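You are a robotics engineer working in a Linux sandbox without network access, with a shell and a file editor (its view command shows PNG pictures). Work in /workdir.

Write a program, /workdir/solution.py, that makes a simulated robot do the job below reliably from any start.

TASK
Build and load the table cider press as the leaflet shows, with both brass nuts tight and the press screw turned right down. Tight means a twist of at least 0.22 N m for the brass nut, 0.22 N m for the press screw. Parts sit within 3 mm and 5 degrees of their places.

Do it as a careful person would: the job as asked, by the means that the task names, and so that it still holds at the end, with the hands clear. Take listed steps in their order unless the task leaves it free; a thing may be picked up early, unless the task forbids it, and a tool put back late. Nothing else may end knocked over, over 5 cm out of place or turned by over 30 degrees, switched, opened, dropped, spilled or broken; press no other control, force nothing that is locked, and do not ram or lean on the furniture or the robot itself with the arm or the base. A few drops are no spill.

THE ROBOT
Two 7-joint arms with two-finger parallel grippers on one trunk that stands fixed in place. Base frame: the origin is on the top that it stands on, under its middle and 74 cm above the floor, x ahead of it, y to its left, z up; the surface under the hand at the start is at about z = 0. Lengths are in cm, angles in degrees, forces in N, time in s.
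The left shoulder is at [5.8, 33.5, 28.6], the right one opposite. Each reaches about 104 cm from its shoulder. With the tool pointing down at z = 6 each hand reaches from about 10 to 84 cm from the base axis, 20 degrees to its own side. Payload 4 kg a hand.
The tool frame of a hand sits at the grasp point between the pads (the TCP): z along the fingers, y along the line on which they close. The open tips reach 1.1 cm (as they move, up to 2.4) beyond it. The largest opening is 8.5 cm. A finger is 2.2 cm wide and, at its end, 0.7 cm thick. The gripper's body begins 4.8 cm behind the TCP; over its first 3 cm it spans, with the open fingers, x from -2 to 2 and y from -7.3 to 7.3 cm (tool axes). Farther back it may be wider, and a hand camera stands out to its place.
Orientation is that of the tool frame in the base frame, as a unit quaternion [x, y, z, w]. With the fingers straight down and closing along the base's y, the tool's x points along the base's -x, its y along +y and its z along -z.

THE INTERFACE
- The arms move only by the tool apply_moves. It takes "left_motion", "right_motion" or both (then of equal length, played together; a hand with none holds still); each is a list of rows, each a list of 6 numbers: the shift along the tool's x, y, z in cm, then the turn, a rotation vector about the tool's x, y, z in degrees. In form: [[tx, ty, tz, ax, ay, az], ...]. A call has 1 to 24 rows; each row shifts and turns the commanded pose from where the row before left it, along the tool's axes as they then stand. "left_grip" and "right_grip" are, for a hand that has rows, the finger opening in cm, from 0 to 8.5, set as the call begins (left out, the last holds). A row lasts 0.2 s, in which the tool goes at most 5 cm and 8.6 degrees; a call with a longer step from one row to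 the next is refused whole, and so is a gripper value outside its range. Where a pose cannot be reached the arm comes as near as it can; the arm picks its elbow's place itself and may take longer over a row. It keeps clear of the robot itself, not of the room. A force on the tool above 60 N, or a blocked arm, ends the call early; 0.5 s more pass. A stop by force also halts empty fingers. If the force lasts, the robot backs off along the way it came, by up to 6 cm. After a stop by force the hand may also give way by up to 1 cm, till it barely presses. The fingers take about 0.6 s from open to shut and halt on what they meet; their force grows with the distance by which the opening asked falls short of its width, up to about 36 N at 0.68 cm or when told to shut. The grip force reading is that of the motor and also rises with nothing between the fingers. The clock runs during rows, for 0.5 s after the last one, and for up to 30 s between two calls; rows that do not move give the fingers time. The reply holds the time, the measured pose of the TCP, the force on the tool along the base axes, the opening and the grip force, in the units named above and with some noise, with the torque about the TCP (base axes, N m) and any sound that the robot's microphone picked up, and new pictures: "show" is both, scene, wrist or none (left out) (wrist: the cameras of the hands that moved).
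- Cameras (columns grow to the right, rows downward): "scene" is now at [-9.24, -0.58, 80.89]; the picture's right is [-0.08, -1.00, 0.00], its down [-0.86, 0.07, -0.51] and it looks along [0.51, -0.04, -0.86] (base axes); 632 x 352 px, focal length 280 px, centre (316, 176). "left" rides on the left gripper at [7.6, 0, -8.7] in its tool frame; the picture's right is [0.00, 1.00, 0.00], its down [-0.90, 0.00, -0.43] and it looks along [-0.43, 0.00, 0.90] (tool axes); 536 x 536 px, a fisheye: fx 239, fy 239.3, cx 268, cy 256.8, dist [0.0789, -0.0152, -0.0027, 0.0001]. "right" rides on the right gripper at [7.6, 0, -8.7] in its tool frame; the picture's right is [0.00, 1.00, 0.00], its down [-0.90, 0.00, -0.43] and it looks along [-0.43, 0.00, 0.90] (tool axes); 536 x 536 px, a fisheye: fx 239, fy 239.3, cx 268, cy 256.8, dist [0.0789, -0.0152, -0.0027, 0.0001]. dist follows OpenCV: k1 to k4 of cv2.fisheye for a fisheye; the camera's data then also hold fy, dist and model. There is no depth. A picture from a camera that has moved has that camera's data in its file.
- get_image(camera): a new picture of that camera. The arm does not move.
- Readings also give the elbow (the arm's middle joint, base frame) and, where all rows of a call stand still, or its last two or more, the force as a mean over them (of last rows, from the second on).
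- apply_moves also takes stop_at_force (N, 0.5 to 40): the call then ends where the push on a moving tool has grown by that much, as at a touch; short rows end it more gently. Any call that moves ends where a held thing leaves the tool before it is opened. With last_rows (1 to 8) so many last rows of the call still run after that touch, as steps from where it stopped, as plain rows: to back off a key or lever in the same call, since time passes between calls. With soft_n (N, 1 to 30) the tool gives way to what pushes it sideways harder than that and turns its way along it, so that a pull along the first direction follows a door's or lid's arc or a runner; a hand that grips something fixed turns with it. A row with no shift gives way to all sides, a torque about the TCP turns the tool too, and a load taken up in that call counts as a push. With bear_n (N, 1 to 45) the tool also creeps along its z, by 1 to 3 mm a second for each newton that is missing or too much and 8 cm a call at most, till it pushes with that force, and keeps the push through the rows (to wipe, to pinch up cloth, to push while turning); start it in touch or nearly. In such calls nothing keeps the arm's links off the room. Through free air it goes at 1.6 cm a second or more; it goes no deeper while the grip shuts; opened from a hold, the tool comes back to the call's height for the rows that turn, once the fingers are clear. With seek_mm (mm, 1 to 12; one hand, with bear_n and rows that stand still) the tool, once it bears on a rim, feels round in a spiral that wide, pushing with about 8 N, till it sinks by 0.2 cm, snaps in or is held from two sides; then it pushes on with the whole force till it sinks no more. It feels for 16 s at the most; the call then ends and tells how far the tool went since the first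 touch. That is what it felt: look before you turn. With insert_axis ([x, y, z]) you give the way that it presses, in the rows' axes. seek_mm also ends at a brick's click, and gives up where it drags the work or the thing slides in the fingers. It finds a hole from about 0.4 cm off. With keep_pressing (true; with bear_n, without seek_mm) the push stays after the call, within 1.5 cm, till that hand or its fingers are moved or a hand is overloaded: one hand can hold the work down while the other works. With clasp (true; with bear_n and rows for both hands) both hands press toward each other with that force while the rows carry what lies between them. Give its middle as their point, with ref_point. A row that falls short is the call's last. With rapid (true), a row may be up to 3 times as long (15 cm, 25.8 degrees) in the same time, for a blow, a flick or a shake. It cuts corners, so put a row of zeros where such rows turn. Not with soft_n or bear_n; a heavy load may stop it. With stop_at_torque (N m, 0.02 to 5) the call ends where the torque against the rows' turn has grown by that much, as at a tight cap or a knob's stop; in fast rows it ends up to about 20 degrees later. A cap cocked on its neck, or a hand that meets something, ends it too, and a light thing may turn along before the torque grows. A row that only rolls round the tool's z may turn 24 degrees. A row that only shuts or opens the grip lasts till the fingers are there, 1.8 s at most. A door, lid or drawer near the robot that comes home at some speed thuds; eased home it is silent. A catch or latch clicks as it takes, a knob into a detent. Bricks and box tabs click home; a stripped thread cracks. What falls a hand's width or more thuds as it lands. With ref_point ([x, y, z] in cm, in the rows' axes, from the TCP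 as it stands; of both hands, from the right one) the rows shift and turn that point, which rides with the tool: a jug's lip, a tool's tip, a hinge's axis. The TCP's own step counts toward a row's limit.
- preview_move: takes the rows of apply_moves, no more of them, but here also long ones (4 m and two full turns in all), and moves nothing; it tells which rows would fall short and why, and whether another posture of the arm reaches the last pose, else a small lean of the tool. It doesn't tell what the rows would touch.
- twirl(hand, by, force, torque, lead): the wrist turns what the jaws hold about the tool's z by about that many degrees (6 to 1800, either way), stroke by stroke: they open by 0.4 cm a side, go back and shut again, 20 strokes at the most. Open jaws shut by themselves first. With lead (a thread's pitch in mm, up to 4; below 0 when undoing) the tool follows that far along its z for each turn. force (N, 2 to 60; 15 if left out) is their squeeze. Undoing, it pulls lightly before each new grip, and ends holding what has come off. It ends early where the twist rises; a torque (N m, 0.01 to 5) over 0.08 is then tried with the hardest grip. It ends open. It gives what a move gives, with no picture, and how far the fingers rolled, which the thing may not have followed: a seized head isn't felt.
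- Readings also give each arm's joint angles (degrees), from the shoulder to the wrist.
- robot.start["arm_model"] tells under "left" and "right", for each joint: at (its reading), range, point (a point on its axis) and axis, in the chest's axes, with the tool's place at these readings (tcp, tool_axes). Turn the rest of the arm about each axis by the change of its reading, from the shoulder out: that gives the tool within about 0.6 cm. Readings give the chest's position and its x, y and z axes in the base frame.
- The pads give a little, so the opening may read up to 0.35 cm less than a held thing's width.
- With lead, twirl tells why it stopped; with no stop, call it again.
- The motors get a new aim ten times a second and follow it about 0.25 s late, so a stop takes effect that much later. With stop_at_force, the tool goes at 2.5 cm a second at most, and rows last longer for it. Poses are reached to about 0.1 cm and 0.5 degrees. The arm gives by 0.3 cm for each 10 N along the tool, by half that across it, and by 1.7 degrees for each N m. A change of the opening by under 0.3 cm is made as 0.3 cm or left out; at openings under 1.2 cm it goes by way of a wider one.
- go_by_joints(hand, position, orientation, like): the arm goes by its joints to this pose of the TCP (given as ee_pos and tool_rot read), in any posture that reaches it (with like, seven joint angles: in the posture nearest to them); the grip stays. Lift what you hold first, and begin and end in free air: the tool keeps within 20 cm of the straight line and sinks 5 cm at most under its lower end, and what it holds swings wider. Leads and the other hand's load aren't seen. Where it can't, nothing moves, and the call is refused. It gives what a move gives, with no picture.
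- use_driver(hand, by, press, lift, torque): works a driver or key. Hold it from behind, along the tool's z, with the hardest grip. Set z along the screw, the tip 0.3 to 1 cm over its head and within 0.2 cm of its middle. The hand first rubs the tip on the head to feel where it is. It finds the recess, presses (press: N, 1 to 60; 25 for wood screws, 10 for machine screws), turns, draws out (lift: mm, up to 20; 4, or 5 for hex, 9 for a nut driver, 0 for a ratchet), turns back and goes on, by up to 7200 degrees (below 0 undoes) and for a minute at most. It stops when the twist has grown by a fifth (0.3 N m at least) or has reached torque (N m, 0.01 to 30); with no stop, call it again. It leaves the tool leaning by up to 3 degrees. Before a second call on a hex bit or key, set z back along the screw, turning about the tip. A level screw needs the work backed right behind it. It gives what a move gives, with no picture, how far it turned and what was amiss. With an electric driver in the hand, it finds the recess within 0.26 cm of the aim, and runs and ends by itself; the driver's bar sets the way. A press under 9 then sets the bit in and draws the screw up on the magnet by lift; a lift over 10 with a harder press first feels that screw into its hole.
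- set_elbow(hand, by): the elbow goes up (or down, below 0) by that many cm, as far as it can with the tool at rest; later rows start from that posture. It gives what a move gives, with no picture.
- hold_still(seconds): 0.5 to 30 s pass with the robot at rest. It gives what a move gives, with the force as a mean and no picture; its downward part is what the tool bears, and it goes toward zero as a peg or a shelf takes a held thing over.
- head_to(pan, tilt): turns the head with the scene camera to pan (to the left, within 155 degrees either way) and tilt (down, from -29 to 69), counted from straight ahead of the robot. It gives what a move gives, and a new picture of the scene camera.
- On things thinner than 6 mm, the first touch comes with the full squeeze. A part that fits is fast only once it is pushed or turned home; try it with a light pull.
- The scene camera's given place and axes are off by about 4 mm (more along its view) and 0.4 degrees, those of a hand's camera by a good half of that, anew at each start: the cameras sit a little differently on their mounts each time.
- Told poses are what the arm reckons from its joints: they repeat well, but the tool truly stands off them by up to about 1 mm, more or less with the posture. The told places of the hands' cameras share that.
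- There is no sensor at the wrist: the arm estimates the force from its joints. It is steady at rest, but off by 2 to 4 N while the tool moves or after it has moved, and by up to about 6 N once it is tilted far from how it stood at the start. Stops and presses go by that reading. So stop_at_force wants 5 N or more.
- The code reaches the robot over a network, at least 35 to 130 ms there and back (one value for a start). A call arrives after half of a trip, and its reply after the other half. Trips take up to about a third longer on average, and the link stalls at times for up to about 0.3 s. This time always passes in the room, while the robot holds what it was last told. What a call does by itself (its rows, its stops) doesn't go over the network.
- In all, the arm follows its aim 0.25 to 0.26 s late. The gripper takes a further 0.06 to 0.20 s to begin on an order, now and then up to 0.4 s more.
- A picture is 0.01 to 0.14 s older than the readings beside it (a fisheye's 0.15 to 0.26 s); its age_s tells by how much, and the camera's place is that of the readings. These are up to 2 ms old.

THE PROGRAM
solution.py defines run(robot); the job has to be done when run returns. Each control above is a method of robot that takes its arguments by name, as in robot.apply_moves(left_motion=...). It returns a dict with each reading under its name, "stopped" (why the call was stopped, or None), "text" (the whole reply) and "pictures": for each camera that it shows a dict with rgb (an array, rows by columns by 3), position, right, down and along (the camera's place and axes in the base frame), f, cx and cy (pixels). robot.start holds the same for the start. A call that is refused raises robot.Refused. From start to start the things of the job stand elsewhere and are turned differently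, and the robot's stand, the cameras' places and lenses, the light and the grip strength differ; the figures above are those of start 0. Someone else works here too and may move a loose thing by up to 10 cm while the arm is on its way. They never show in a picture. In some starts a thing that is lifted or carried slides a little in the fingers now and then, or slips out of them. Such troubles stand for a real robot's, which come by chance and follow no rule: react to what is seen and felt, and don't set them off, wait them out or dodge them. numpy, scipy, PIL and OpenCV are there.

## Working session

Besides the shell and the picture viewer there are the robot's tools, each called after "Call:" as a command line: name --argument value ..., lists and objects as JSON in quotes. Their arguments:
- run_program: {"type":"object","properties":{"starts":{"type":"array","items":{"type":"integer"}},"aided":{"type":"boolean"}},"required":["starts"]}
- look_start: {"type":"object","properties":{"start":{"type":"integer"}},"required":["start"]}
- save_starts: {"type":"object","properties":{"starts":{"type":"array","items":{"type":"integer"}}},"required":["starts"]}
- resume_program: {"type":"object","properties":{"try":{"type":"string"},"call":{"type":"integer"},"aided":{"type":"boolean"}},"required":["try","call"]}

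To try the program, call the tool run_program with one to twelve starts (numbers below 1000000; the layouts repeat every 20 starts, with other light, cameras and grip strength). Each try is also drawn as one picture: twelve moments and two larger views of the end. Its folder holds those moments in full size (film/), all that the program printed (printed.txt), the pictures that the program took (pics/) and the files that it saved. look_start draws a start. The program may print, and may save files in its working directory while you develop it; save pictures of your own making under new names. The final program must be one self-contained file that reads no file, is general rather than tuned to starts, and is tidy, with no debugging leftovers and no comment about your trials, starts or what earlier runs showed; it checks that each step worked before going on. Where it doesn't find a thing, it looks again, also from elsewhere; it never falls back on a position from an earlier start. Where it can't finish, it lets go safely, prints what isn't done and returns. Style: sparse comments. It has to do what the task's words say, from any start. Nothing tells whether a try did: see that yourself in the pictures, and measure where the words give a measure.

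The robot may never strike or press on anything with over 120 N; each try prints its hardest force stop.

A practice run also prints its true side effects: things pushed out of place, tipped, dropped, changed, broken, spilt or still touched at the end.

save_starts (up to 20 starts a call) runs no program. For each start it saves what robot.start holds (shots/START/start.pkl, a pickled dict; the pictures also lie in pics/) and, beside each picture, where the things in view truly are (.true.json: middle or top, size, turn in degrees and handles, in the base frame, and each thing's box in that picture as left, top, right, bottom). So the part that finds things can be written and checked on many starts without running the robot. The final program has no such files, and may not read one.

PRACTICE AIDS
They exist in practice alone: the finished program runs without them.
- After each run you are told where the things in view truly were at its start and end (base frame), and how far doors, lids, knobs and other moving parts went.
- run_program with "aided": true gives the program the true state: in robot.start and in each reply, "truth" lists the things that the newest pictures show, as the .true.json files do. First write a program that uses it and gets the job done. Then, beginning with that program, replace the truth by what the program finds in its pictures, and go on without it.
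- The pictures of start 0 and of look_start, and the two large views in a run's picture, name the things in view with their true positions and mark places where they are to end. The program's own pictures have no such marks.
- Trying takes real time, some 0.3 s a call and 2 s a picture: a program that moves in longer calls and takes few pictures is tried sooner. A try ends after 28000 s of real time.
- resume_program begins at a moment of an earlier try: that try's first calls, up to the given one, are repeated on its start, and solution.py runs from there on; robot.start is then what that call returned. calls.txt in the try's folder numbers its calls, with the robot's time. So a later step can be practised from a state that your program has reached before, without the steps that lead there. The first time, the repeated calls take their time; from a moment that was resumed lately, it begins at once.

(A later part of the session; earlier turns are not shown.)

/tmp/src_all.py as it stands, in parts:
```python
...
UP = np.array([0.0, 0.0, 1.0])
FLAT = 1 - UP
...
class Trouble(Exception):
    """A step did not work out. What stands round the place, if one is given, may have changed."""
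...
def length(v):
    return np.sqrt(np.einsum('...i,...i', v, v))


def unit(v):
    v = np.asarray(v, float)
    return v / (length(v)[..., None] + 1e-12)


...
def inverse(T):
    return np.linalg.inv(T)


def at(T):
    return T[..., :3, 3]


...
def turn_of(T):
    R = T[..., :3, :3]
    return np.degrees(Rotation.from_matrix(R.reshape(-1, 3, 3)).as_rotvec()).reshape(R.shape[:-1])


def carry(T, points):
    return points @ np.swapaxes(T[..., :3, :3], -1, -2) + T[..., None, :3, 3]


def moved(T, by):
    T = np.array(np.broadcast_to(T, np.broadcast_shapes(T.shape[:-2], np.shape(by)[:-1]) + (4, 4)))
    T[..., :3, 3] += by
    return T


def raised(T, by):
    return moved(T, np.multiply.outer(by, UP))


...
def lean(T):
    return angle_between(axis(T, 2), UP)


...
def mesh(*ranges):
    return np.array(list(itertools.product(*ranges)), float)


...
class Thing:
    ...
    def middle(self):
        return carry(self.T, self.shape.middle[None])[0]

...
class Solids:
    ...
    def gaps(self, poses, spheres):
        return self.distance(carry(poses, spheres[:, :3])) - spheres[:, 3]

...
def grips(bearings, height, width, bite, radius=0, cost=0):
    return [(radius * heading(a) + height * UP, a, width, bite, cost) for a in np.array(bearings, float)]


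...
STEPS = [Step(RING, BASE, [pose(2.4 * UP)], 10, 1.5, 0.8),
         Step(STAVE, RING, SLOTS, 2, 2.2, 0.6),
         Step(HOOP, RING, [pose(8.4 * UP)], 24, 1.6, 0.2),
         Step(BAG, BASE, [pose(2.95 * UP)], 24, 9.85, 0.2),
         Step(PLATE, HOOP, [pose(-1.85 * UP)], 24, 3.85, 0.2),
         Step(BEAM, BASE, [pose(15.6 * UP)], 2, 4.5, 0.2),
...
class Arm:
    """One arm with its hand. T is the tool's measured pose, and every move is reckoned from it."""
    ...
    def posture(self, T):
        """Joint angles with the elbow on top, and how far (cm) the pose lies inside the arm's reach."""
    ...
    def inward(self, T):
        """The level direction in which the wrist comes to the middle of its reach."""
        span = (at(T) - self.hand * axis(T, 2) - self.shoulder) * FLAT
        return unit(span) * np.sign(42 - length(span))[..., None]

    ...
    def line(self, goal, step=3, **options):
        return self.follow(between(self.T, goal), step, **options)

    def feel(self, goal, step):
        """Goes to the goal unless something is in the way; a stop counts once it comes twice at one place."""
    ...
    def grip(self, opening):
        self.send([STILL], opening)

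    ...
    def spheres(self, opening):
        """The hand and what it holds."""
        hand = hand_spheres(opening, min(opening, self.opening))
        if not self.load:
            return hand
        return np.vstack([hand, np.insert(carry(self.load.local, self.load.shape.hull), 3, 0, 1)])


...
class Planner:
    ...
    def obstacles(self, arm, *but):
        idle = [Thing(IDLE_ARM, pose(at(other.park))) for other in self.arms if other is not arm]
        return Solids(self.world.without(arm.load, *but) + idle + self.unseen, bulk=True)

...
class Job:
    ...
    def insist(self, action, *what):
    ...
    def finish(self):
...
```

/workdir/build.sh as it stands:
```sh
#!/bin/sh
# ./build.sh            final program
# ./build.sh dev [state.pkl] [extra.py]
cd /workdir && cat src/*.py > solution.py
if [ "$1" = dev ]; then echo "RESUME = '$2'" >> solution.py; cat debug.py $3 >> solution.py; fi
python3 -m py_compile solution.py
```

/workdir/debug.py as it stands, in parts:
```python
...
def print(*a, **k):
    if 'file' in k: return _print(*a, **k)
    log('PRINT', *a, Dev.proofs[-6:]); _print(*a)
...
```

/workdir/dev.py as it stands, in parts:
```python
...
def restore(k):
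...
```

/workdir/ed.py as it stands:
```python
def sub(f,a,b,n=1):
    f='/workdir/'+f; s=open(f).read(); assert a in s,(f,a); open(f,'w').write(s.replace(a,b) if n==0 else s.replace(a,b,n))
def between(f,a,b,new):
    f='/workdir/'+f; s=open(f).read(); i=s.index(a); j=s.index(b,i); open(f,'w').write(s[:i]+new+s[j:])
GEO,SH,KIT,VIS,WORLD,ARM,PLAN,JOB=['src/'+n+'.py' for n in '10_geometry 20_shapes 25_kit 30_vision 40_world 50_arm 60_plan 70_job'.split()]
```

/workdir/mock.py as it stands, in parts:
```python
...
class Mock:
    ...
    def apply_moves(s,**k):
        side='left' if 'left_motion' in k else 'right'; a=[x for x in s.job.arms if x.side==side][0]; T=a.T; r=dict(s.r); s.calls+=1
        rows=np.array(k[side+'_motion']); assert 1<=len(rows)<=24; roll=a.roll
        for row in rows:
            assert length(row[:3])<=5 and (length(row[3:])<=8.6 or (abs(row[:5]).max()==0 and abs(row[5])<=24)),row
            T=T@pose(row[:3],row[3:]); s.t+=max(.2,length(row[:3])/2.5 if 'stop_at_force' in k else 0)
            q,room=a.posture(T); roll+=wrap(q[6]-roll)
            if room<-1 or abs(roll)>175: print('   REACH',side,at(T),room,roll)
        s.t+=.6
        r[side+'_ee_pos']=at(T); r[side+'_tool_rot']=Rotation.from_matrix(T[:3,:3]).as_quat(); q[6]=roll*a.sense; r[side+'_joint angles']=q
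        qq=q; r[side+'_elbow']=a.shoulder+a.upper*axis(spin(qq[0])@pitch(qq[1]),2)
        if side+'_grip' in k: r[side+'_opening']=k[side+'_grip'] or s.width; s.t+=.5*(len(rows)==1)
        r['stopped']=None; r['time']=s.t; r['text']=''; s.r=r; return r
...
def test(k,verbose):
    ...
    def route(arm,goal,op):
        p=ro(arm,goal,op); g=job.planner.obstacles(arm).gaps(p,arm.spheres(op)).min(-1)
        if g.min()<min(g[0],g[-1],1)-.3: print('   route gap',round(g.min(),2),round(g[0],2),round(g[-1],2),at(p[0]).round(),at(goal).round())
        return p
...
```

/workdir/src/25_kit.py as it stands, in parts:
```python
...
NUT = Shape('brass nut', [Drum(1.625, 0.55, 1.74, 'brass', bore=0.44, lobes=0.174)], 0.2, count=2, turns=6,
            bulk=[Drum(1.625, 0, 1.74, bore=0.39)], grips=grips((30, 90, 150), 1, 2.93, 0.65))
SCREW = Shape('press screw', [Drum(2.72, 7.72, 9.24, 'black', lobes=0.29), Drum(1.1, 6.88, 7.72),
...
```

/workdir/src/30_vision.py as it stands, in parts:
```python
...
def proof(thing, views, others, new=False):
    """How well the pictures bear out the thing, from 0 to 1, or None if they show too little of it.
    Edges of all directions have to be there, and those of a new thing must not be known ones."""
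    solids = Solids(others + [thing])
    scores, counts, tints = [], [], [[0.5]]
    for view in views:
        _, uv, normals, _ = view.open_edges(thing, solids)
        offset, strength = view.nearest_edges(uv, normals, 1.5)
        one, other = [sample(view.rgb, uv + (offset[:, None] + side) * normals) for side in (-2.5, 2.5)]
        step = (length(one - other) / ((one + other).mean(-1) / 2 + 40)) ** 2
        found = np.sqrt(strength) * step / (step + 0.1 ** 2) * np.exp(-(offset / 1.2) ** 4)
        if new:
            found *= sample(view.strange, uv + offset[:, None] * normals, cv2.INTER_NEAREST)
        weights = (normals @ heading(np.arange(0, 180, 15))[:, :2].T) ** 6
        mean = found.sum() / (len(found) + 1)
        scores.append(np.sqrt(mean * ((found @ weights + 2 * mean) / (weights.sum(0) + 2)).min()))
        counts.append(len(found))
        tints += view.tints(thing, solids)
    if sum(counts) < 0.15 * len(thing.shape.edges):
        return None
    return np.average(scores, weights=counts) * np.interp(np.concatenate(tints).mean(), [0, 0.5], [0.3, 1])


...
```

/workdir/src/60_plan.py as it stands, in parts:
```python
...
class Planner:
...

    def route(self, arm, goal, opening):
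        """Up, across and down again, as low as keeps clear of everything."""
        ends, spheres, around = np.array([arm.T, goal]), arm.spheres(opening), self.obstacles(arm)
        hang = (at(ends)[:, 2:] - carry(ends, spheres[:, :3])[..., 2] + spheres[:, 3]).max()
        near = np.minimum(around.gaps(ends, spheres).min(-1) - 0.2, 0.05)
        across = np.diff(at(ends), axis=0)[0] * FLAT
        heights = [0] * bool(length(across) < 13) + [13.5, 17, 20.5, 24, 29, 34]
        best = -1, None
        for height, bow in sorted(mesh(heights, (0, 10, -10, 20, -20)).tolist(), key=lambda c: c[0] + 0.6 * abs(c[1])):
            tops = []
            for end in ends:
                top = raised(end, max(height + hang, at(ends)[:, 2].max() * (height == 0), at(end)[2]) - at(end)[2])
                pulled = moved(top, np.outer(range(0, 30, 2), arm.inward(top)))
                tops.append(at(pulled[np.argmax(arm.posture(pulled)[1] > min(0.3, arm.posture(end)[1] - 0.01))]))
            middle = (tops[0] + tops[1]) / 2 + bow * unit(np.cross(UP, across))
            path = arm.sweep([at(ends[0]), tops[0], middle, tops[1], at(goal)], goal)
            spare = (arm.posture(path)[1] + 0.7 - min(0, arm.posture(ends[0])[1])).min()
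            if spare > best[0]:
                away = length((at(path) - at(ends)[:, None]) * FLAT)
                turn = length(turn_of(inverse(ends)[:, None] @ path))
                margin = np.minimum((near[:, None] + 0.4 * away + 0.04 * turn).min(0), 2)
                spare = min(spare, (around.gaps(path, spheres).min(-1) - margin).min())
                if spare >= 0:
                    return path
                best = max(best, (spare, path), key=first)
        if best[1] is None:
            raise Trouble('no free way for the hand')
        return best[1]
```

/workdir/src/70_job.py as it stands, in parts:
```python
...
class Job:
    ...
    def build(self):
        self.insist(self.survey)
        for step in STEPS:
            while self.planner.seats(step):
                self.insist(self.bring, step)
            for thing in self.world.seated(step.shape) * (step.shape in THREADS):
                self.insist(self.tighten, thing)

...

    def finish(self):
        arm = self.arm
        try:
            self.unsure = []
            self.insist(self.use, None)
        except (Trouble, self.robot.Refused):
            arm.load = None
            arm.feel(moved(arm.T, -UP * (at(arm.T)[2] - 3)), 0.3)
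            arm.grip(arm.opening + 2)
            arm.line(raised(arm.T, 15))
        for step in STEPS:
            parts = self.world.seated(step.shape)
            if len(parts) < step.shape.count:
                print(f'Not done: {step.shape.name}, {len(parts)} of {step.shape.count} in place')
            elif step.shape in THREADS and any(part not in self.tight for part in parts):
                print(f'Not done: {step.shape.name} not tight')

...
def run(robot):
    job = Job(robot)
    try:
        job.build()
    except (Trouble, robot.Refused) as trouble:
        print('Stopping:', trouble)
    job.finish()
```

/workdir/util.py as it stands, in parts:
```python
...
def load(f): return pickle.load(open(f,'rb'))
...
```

```bash
cd /workdir; export OMP_NUM_THREADS=1; sleep 60; cat /tmp/m25.txt; python3 - <<'E'
from dev import *
W,V,S,T,C=restore(27)
for t in W.things:
    if isinstance(t.shape,Shape): print(t.shape.name,t.middle.round(1),round(t.trust,2),round(float(lean(t.T))))
    else: print('obst',at(t.T).round(1), t.shape.bulk[0].round(1))
for t in T: print(t['name'],t['centre'],t.get('tilt'))
E
```

```text
25
    ring r c2.8 w2.39 tilt 0>0  t0.9 [ 53. -31.   2.]
   REACH right [ 50.4  -33.1   27.31] 10.083995434530053 175.8435607295433
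   stave r c8.3 w3 tilt 0>0  t0.1 [26. -3.  6.]
   stave r c8.8 w3 tilt 0>0  t0.2 [22. -1.  6.]
   stave r c8.1 w0.92 tilt 0>0  t0.2 [27. 26.  6.]
   stave r c8.2 w3 tilt 0>0  t0.2 [34.  6.  6.]
   stave r c8.3 w0.92 tilt 0>0  t0.2 [17. 16.  6.]
   stave r c8.3 w0.92 tilt 0>0  t0.1 [34. 27.  6.]
   stave r c9.4 w0.92 tilt 0>0  t0.1 [14. 19.  6.]
   stave r c9.1 w0.92 tilt 0>0  t0.1 [12. 11.  6.]
   stave l c11.2 w0.92 tilt 12>12  t0.1 [ 5. 17.  6.]
   stave l c8.3 w0.92 tilt 36>54 SPOT t0.2 [ 8. -1.  1.]
Trying again: no free way for the hand
Trying again: no free way for the hand
Trying again: no free way for the hand
Trying again: no free way for the hand
Trying again: no free way for the hand
Trying again: no free way for the hand
Trying again: no free way for the hand
Trying again: no free way for the hand
Trying again: no free way for the hand
STOP no free way for the hand
Trying again: no free way for the hand
Trying again: no free way for the hand
Trying again: no free way for the hand
Trying again: no free way for the hand
Trying again: no free way for the hand
Trying again: no free way for the hand
Trying again: no free way for the hand
Trying again: no free way for the hand
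Trying again: no free way for the hand
Not done: stave, 9 of 10 in place
Not done: top hoop, 0 of 1 in place
Not done: pulp bag, 0 of 1 in place
Not done: pressing plate, 0 of 1 in place
Not done: beam, 0 of 1 in place
Not done: washer, 0 of 2 in place
Not done: brass nut, 0 of 2 in place
Not done: press screw, 0 of 1 in place
   sim 368 cpu 49 calls 206
obst [0. 0. 0.] [   0.    0.   -5.  200.  200.    5. 1000.    0.    0.]
obst [0. 0. 0.] [0.  0.  2.5 4.8 4.8 2.5 4.8 0.  0. ]
obst [ 5.8 33.5  0. ] [ 0.   0.  11.   4.6  4.6 11.   4.6  0.   0. ]
obst [  5.8 -33.5   0. ] [ 0.   0.  11.   4.6  4.6 11.   4.6  0.   0. ]
base [42.8 -8.  11.2] 1 0
mat [46.3 -4.5  0.6] 1 0
obst [ 57.2 -60.    0. ] [   0.     0.    13.    14.2    0.5   13.  1000.     0.     0. ]
obst [ 71.5 -58.5   0. ] [   0.     0.    13.     1.5    0.5   13.  1000.     0.     0. ]
obst [ 61.  -46.8   0. ] [   0.     0.    13.    14.7    0.5   13.  1000.     0.     0. ]
obst [ 43.5 -35.    0. ] [   0.     0.    13.     7.2    0.5   13.  1000.     0.     0. ]
obst [ 33.5 -36.5   0. ] [   0.     0.    13.     4.2    0.5   13.  1000.     0.     0. ]
obst [ 31.5 -45.2   0. ] [   0.     0.    13.     5.8    0.5   13.  1000.     0.     0. ]
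obst [ 37.8 -55.5   0. ] [   0.     0.    13.     6.9    0.5   13.  1000.     0.     0. ]
foot ring [ 57.2 -27.5   2.3] 0.81 0
top hoop [ 86.1 -27.3   1.8] 0.63 6
pulp bag [ 68.4 -13.3   5.1] 0.66 0
pressing plate [ 73.2 -45.7   3. ] 0.6 10
beam [54.8  4.   2.2] 0.93 0
rack [23.8 15.9  2.2] 0.63 0
rack [17.4  9.5  2.2] 0.52 0
stave [31.2 19.4  6.2] 0.67 0
stave [18.3 32.   6.2] 0.65 0
stave [27.7 26.8  6.2] 0.73 0
stave [ 9.1 14.1  6.2] 0.65 0
stave [22.3 23.4  6.2] 0.73 0
stave [18.3 25.3  6.2] 0.56 0
stave [15.5 17.6  6.2] 0.61 0
stave [28.1  2.7  6.2] 0.7 0
stave [20.7 12.9  6.2] 0.64 0
stave [ 18.2 -11.6   0.5] 0.78 90
brass nut [25.8 18.8  2.1] 0.76 0
brass nut [35.3 21.5  2.1] 0.42 0
washer [25.1 33.7  2.2] 0.59 0
washer [20.9 29.4  2.2] 0.52 0
press screw [39.3 16.   5.8] 0.54 0
slotted foot ring [57.3, -27.6, 2.3] 0
press stave [18.2, 32.0, 6.2] 0
press stave [28.1, 2.6, 6.2] 0
press stave [9.1, 14.1, 6.2] 0
press stave [15.5, 17.6, 6.2] 0
press stave [22.3, 23.3, 6.2] 0
press stave [18.2, -11.6, 0.5] 90
press stave [31.2, 19.3, 6.2] 0
press stave [20.6, 12.9, 6.2] 0
press stave [18.3, 25.3, 6.2] 0
press stave [27.7, 26.7, 6.2] 0
top hoop [86.1, -27.2, 2.0] 7
apple pulp bag [68.5, -13.3, 5.2] 0
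pressing plate [73.3, -45.7, 3.0] 11
cross beam [54.8, 3.9, 2.2] 0
washer [25.1, 33.6, 2.2] 0
```

```bash
cd /workdir; export OMP_NUM_THREADS=1; cat > m4.py <<'E'
from mock import *
import mock
old=Planner.route
def route(self,arm,goal,opening):
    try: return old(self,arm,goal,opening)
    except Trouble:
        print('FAIL',arm.side,'from',at(arm.T),180-lean(arm.T),arm.posture(arm.T),'\n to',at(goal),180-lean(goal),arm.posture(goal),'load',arm.load and arm.load.shape.name)
        sw=arm.sweep; sp=arm.spheres(opening); ar=self.obstacles(arm)
        def sweep(places,g):
            p=sw(places,g); q,r=arm.posture(p); G=ar.gaps(p,sp); i=r.argmin(); j=np.unravel_index(G.argmin(),G.shape)
            print(np.round(places[1:4]).tolist(),'room',r[i].round(1),at(p[i]).round(),q[i].round(),'gap',G.min().round(1),at(p[j[0]]).round(),sp[j[1]]); return p
        arm.sweep=sweep
        try: old(self,arm,goal,opening)
        except Trouble: pass
        sys.exit()
Planner.route=route
test(int(sys.argv[1]),False)
E
(python3 m4.py 25 > /tmp/m25.txt 2>&1 &) ; python3 m4.py 27 | cut -c1-220 | head -24; sleep 5; cut -c1-220 /tmp/m25.txt | head -24
```

```text
27
   stave r c41.3 w3 tilt 24>24 SPOT t6.0 [ 18. -12.   0.]
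FAIL right from [ 73.37 -45.79  10.21] 0.32361701882496163 (array([-10.63,  63.89,   0.  ,  36.93,  -0.27,  79.36,  34.57]), np.float64(2.5048475077158514)) 
 to [42.51 -8.04 22.14] 10.10798710434932 (array([ 38.44,  17.5 ,   0.  , 103.21,  -7.51,  51.27,  39.79]), np.float64(10.316407315914482)) load pressing plate
[[73.0, -46.0, 19.0], [58.0, -27.0, 21.0], [43.0, -8.0, 22.0]] room 0.4 [ 73. -46.  19.] [-11.  62.   0.  24.  -0.  94.  35.] gap -0.6 [ 51. -18.  21.] [-0.78 -2.43  0.66  0.37]
[[71.0, -45.0, 23.0], [57.0, -27.0, 23.0], [43.0, -8.0, 23.0]] room 1.1 [ 71. -45.  23.] [-11.  57.   0.  29.  -0.  94.  35.] gap -0.3 [ 50. -18.  23.] [ 0.   -2.43  1.89  0.37]
[[73.0, -46.0, 19.0], [50.0, -33.0, 21.0], [43.0, -8.0, 22.0]] room 0.4 [ 73. -46.  19.] [-11.  62.   0.  24.  -0.  94.  35.] gap -2.6 [ 55. -36.  20.] [ 0.    3.63 -4.6   2.2 ]
[[73.0, -46.0, 19.0], [66.0, -21.0, 21.0], [43.0, -8.0, 22.0]] room 0.4 [ 73. -46.  19.] [-11.  62.   0.  24.  -0.  94.  35.] gap -0.3 [ 52. -13.  22.] [-0.5   2.71 -0.24  0.7 ]
[[69.0, -45.0, 26.0], [56.0, -27.0, 26.0], [43.0, -8.0, 26.0]] room 1.6 [ 69. -45.  26.] [-11.  52.   0.  32.  -0.  95.  34.] gap 0.1 [ 45. -12.  26.] [4.13 3.5  5.45 0.  ]
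[[71.0, -45.0, 23.0], [49.0, -33.0, 23.0], [43.0, -8.0, 23.0]] room 1.1 [ 71. -45.  23.] [-11.  57.   0.  29.  -0.  94.  35.] gap -2.4 [ 49. -32.  23.] [ 0.5   3.76 -3.04  2.  ]
[[71.0, -45.0, 23.0], [65.0, -20.0, 23.0], [43.0, -8.0, 23.0]] room 1.1 [ 71. -45.  23.] [-11.  57.   0.  29.  -0.  94.  35.] gap -0.2 [ 56. -16.  23.] [-6.15  1.53  3.61  0.  ]
[[67.0, -45.0, 30.0], [55.0, -26.0, 30.0], [43.0, -8.0, 30.0]] room 1.9 [ 67. -45.  30.] [-11.  48.   0.  34.  -0.  98.  34.] gap -0.4 [ 67. -45.  30.] [-0.33  5.9   4.65  0.  ]
[[73.0, -46.0, 19.0], [42.0, -40.0, 21.0], [43.0, -8.0, 22.0]] room 0.4 [ 73. -46.  19.] [-11.  62.   0.  24.  -0.  94.  35.] gap -2.6 [ 63. -44.  20.] [ 0.    3.63 -4.6   2.2 ]
[[73.0, -46.0, 19.0], [73.0, -14.0, 21.0], [43.0, -8.0, 22.0]] room 0.4 [ 73. -46.  19.] [-11.  62.   0.  24.  -0.  94.  35.] gap -0.0 [ 53. -10.  22.] [-1.93  5.7   3.69  0.  ]
[[69.0, -45.0, 26.0], [48.0, -33.0, 26.0], [43.0, -8.0, 26.0]] room 1.6 [ 69. -45.  26.] [-11.  52.   0.  32.  -0.  95.  34.] gap -0.9 [ 53. -35.  26.] [0.   2.43 1.26 0.37]
[[69.0, -45.0, 26.0], [64.0, -20.0, 26.0], [43.0, -8.0, 26.0]] room 1.6 [ 69. -45.  26.] [-11.  52.   0.  32.  -0.  95.  34.] gap 0.2 [ 47. -11.  26.] [2.91 4.75 5.23 0.  ]
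[[71.0, -45.0, 23.0], [41.0, -39.0, 23.0], [43.0, -8.0, 23.0]] room 1.1 [ 71. -45.  23.] [-11.  57.   0.  29.  -0.  94.  35.] gap -2.4 [ 64. -44.  23.] [-0.5   3.76 -3.04  2.  ]
[[71.0, -45.0, 23.0], [72.0, -14.0, 23.0], [43.0, -8.0, 23.0]] room 1.1 [ 71. -45.  23.] [-11.  57.   0.  29.  -0.  94.  35.] gap -0.0 [ 51. -10.  23.] [0.02 5.9  2.68 0.  ]
[[66.0, -44.0, 35.0], [54.0, -26.0, 35.0], [43.0, -8.0, 35.0]] room 1.2 [ 66. -44.  35.] [-11.  46.   0.  30.  -0. 104.  34.] gap -0.4 [ 67. -45.  30.] [0.54 5.8  4.81 0.  ]
[[67.0, -45.0, 30.0], [47.0, -33.0, 30.0], [43.0, -8.0, 30.0]] room 1.9 [ 67. -45.  30.] [-11.  48.   0.  34.  -0.  98.  34.] gap -0.5 [ 47. -33.  30.] [4.71 2.76 4.87 0.  ]
[[67.0, -45.0, 30.0], [63.0, -20.0, 30.0], [43.0, -8.0, 30.0]] room 1.9 [ 67. -45.  30.] [-11.  48.   0.  34.  -0.  98.  34.] gap -0.4 [ 67. -45.  30.] [-0.33  5.9   4.65  0.  ]
[[69.0, -45.0, 26.0], [40.0, -39.0, 26.0], [43.0, -8.0, 26.0]] room 1.6 [ 69. -45.  26.] [-11.  52.   0.  32.  -0.  95.  34.] gap -0.9 [ 52. -42.  26.] [ 0.   -2.43  1.26  0.37]
[[69.0, -45.0, 26.0], [71.0, -14.0, 26.0], [43.0, -8.0, 26.0]] room 0.9 [ 71. -14.  26.] [17. 55.  0. 28. -1. 93. 37.] gap 0.1 [ 52. -10.  26.] [-1.19  5.86  4.5   0.  ]
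[[62.0, -44.0, 40.0], [52.0, -26.0, 40.0], [43.0, -8.0, 40.0]] room 1.0 [ 62. -44.  40.] [-11.  39.   0.  33.  -0. 108.  34.] gap -0.5 [ 66. -44.  28.] [2.52 5.22 3.13 0.  ]
25
   REACH right [ 50.4  -33.1   27.31] 10.083995434530053 175.8435607295433
   stave l c8.3 w0.92 tilt 36>54 SPOT t0.2 [ 8. -1.  1.]
FAIL left from [11.87  2.27  7.32] 36.001284967064265 (array([-43.96,  33.92,   0.  , 138.11, -72.43,  37.72, -13.54]), np.float64(2.597696091456047)) 
 to [ 59.01 -28.66  14.56] 54.218642139334975 (array([-34.59,  61.99,   0.  ,  57.93, -67.47,  46.31,  99.31]), np.float64(7.791379813186268)) load stave
[[12.0, 2.0, 23.0], [35.0, -13.0, 23.0], [59.0, -29.0, 23.0]] room 2.6 [12.  2.  7.] [-44.  34.   0. 138. -72.  38. -14.] gap -1.1 [12.  2. 13.] [-3.67 -0.45  5.56  0.  ]
[[12.0, 2.0, 27.0], [35.0, -13.0, 27.0], [59.0, -29.0, 27.0]] room 2.6 [12.  2.  7.] [-44.  34.   0. 138. -72.  38. -14.] gap -1.0 [12.  2. 13.] [-3.67 -0.45  5.56  0.  ]
[[12.0, 2.0, 23.0], [41.0, -5.0, 23.0], [59.0, -29.0, 23.0]] room 2.6 [12.  2.  7.] [-44.  34.   0. 138. -72.  38. -14.] gap -1.1 [12.  2. 13.] [-3.67 -0.45  5.56  0.  ]
[[12.0, 2.0, 23.0], [30.0, -22.0, 23.0], [59.0, -29.0, 23.0]] room 2.6 [12.  2.  7.] [-44.  34.   0. 138. -72.  38. -14.] gap -1.1 [12.  2. 13.] [-3.67 -0.45  5.56  0.  ]
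[[12.0, 2.0, 30.0], [35.0, -13.0, 30.0], [59.0, -29.0, 30.0]] room 2.6 [12.  2.  7.] [-44.  34.   0. 138. -72.  38. -14.] gap -1.1 [12.  2. 13.] [-3.67 -0.45  5.56  0.  ]
[[12.0, 2.0, 27.0], [41.0, -5.0, 27.0], [59.0, -29.0, 27.0]] room 2.6 [12.  2.  7.] [-44.  34.   0. 138. -72.  38. -14.] gap -1.1 [12.  2. 13.] [-3.67 -0.45  5.56  0.  ]
[[12.0, 2.0, 27.0], [30.0, -22.0, 27.0], [59.0, -29.0, 27.0]] room 2.6 [12.  2.  7.] [-44.  34.   0. 138. -72.  38. -14.] gap -1.1 [12.  2. 13.] [-3.67 -0.45  5.56  0.  ]
[[12.0, 2.0, 34.0], [35.0, -13.0, 34.0], [59.0, -29.0, 34.0]] room 2.6 [12.  2.  7.] [-44.  34.   0. 138. -72.  38. -14.] gap -1.1 [12.  2. 13.] [-3.67 -0.45  5.56  0.  ]
[[12.0, 2.0, 23.0], [46.0, 4.0, 23.0], [59.0, -29.0, 23.0]] room 2.6 [12.  2.  7.] [-44.  34.   0. 138. -72.  38. -14.] gap -1.1 [12.  2. 13.] [-3.67 -0.45  5.56  0.  ]
[[12.0, 2.0, 23.0], [24.0, -30.0, 23.0], [59.0, -29.0, 23.0]] room 2.6 [12.  2.  7.] [-44.  34.   0. 138. -72.  38. -14.] gap -1.1 [12.  2. 13.] [-3.67 -0.45  5.56  0.  ]
[[12.0, 2.0, 30.0], [41.0, -5.0, 30.0], [59.0, -29.0, 30.0]] room 2.6 [12.  2.  7.] [-44.  34.   0. 138. -72.  38. -14.] gap -1.0 [12.  2. 13.] [-3.67 -0.45  5.56  0.  ]
[[12.0, 2.0, 30.0], [30.0, -22.0, 30.0], [59.0, -29.0, 30.0]] room 2.6 [12.  2.  7.] [-44.  34.   0. 138. -72.  38. -14.] gap -1.0 [12.  2. 13.] [-3.67 -0.45  5.56  0.  ]
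[[12.0, 2.0, 27.0], [46.0, 4.0, 27.0], [59.0, -29.0, 27.0]] room 2.6 [12.  2.  7.] [-44.  34.   0. 138. -72.  38. -14.] gap -1.1 [12.  2. 13.] [-3.67 -0.45  5.56  0.  ]
[[12.0, 2.0, 27.0], [24.0, -30.0, 27.0], [59.0, -29.0, 27.0]] room 2.6 [12.  2.  7.] [-44.  34.   0. 138. -72.  38. -14.] gap -1.1 [12.  2. 13.] [-3.67 -0.45  5.56  0.  ]
[[12.0, 2.0, 39.0], [35.0, -13.0, 39.0], [59.0, -29.0, 39.0]] room 1.9 [ 59. -29.  39.] [-35.  52.   0.  34. -47.  65.  65.] gap -1.0 [12.  2. 13.] [-3.67 -0.45  5.56  0.  ]
[[12.0, 2.0, 34.0], [41.0, -5.0, 34.0], [59.0, -29.0, 34.0]] room 2.6 [12.  2.  7.] [-44.  34.   0. 138. -72.  38. -14.] gap -1.1 [12.  2. 13.] [-3.67 -0.45  5.56  0.  ]
[[12.0, 2.0, 34.0], [30.0, -22.0, 34.0], [59.0, -29.0, 34.0]] room 2.6 [12.  2.  7.] [-44.  34.   0. 138. -72.  38. -14.] gap -1.1 [12.  2. 13.] [-3.67 -0.45  5.56  0.  ]
[[12.0, 2.0, 30.0], [46.0, 4.0, 30.0], [59.0, -29.0, 30.0]] room 2.6 [12.  2.  7.] [-44.  34.   0. 138. -72.  38. -14.] gap -1.0 [12.  2. 13.] [-3.67 -0.45  5.56  0.  ]
[[12.0, 2.0, 30.0], [24.0, -30.0, 30.0], [59.0, -29.0, 30.0]] room 2.6 [12.  2.  7.] [-44.  34.   0. 138. -72.  38. -14.] gap -1.0 [12.  2. 13.] [-3.67 -0.45  5.56  0.  ]
```

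```bash
cd /workdir; export OMP_NUM_THREADS=1; python3 - <<'E'
from ed import *
between(PLAN,"    def route(self, arm, goal, opening):","XXXX","") if False else None
s=open('/workdir/'+PLAN).read(); i=s.index("    def route(self, arm, goal, opening):")
s=s[:i]+'''    def route(self, arm, goal, opening):
        """Up, across and down again, as low as keeps clear of everything; the way is bent where it has to be."""
        ends, spheres, around = np.array([arm.T, goal]), arm.spheres(opening), self.obstacles(arm)
        hang = (at(ends)[:, 2:] - carry(ends, spheres[:, :3])[..., 2] + spheres[:, 3]).max()
        near = np.minimum(around.gaps(ends, spheres).min(-1) - 0.2, 0.05)
        across = np.diff(at(ends), axis=0)[0] * FLAT

        def corners(height, bow):
            tops = []
            for end in ends:
                top = raised(end, max(height + hang, at(ends)[:, 2].max() * (height == 0), at(end)[2]) - at(end)[2])
                pulled = moved(top, np.outer(range(0, 30, 2), arm.inward(top)))
                tops.append(at(pulled[np.argmax(arm.posture(pulled)[1] > min(0.3, arm.posture(end)[1] - 0.01))]))
            return np.array([tops[0], (tops[0] + tops[1]) / 2 + bow * unit(np.cross(UP, across)), tops[1]])

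        def judged(places):
            path = arm.sweep([at(ends[0]), *places, at(goal)], goal)
            away = length((at(path) - at(ends)[:, None]) * FLAT)
            turn = length(turn_of(inverse(ends)[:, None] @ path))
            margin = np.minimum((near[:, None] + 0.4 * away + 0.04 * turn).min(0), 2)
            spare = np.minimum(arm.posture(path)[1] + 0.7 - min(0, arm.posture(ends[0])[1]),
                               around.gaps(path, spheres).min(-1) - margin)
            return spare.min() + 0.02 * spare.clip(max=0).sum(), places, path

        heights = [0] * bool(length(across) < 13) + [13.5, 17, 20.5, 24, 29, 34]
        ways = sorted(mesh(heights, (0, 10, -10, 20, -20)).tolist(), key=lambda way: way[0] + 0.6 * abs(way[1]))
        best, random = (-np.inf, None, None), np.random.default_rng(0)
        for way in ways + [None] * 200:
            places = corners(*way) if way else best[1] + random.normal(0, 3, (3, 3)) * (random.random((3, 1)) < 0.6)
            best = max(best, judged(places), key=first)
            if best[0] >= 0:
                break
        if best[0] < -1.5:
            raise Trouble('no free way for the hand')
        return best[2]
'''
open('/workdir/'+PLAN,'w').write(s)
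sub('mock.py',"print('   REACH',side,at(T),room,roll)","print('   REACH',side,at(T),room,roll,'from',at(a.T),a.roll,len(rows))")
sub('mock.py',"        p=ro(arm,goal,op); g=","        t=time.time(); p=ro(arm,goal,op); t=time.time()-t\n        if t>1: print('   slow route',round(t,1))\n        g=")
E
(python3 mock.py 25 q > /tmp/m25.txt 2>&1 &) ; python3 mock.py 27 q | cut -c1-220 | head -24; sleep 15; cut -c1-220 /tmp/m25.txt | head -24
```

```text
27
   stave r c41.3 w3 tilt 24>24 SPOT t5.9 [ 18. -12.   0.]
   slow route 4.3
Trying again: seek brass nut
Trying again: seek brass nut
Trying again: seek brass nut
Trying again: seek brass nut
Trying again: seek brass nut
Trying again: seek brass nut
Trying again: seek brass nut
Trying again: seek brass nut
Trying again: seek brass nut
STOP seek brass nut
Not done: brass nut, 1 of 2 in place
Not done: press screw, 0 of 1 in place
   sim 671 cpu 40 calls 375
25
   REACH right [ 50.4  -33.1   27.31] 10.083995434530053 175.8435607295433 from [ 49.94 -33.53  27.81] 163.0 13
   stave l c8.3 w0.92 tilt 36>54 SPOT t0.2 [ 8. -1.  1.]
   slow route 17.6
   sim 723 cpu 37 calls 410
```

```bash
cd /workdir; export OMP_NUM_THREADS=1; python3 - <<'E'
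from ed import *
sub(KIT,"grips=grips((30, 90, 150), 1, 2.93, 0.65))","grips=grips((30, 90, 150), 1, 2.93, 0.65) + grips((0, 60, 120), 1, 3.2, 0.65, cost=2))")
E
cat > m4.py <<'E'
from mock import *
import mock
old=Arm.follow; n=0
def follow(self,path,*a,**k):
    global n; n+=1
    q,r=self.posture(path); print(self.side,round(self.roll),at(path[0]).round(),at(path[-1]).round(),(180-lean(path[-1])).round(),q[:,6].round().astype(int).tolist())
    if n>4: sys.exit()
    return old(self,path,*a,**k)
Arm.follow=follow
test(int(sys.argv[1]),False)
E
python3 m4.py 25
```

```text
25
left 143 [49. 23. 28.] [30. 53. 38.] 0.0 [167, 167, 162, 157, 152, 147, 142, 137, 132, 128, 123, 118, 113, 109, 104, 99, 95, 90, 86, 81, 79, 77, 72, 68, 63, 59, 55, 50, 46, 42, 38, 33, 29, 25, 21, 17, 13, 8, 4, 0, 0]
right 163 [ 50. -34.  28.] [ 60. -24.  17.] 0.0 [179, 179, 174, 169, 164, 159, 153, 148, 143, 140, 138, 132, 127, 122, 116, 111, 106, 100, 100]
   REACH right [ 50.4  -33.1   27.31] 10.083995434530053 175.8435607295433 from [ 49.94 -33.53  27.81] 163.0 13
right 100 [ 60. -24.  17.] [ 60. -31.  10.] 0.0 [100, 100, 99, 97, 97, 96, 94, 93, 93, 93, 93, 93, 93, 93]
right 93 [ 60. -31.  10.] [ 60. -31.   6.] 0.0 [93, 93, 93, 93, 93]
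right 93 [ 60. -31.   6.] [ 60. -31.   5.] 0.0 [93, 93, 93]
```

```bash
cd /workdir; export OMP_NUM_THREADS=1; python3 - <<'E'
from ed import *
sub(VIS,"if sum(counts) < 0.15 * len(thing.shape.edges):","if sum(counts) < (0.5 if new else 0.15) * len(thing.shape.edges):")
between(JOB,"    def finish(self):","        for step in STEPS:\n            parts",'''    def finish(self):
        """Sets down what the hand holds, takes the arms away and tells what is not done."""
        self.unsure = []
        try:
            self.insist(self.use, None)
        except (Trouble, self.robot.Refused):
            arm, held = self.arm, self.arm.holding
            arm.load = None
            if held:
                arm.feel(raised(arm.T, 1 - at(arm.T)[2]), 0.3)
                arm.grip(arm.opening + 2)
            arm.line(raised(arm.T, 12))
''')
sub(JOB,"""        print('Stopping:', trouble)
    job.finish()""","""        print('Stopping:', trouble)
    finally:
        job.finish()""")
E
(python3 mock.py 29 30 q > /tmp/m25.txt 2>&1 &) ; python3 mock.py 27 24 q | cut -c1-220 | head -24; sleep 25; cut -c1-220 /tmp/m25.txt | head -24; nproc; free -g
```

```text
27
   stave r c41.3 w3 tilt 24>24 SPOT t7.0 [ 18. -12.   0.]
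   slow route 5.0
   sim 731 cpu 39 calls 413
24
   sim 709 cpu 22 calls 396
29
   slow route 3.8
   stave l c10.5 w3 tilt 45>48 SPOT t0.2 [10.  2.  1.]
   route gap 0.27 4.27 0.82 [11. -3. 22.] [11. -3.  8.]
   asher r c2.7 w2.6 tilt 0>0  t4.9 [21. 29.  2.]
   screw r c20.8 w1 tilt 3>3 SPOT t0.6 [42. 22.  3.]
   sim 766 cpu 31 calls 433
30
   sim 710 cpu 19 calls 395
1
               total        used        free      shared  buff/cache   available
Mem:               3           0           3           0           0           3
Swap:              0           0           0
```

```bash
cd /workdir; ./build.sh dev; (for i in $(seq 1 200); do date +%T; free -m | sed -n 2p; ps -eo pcpu,rss,cmd --sort=-rss | head -5 | cut -c1-120; sleep 60; done > /tmp/mon.txt 2>&1 &)
```

```text
(no output)
```

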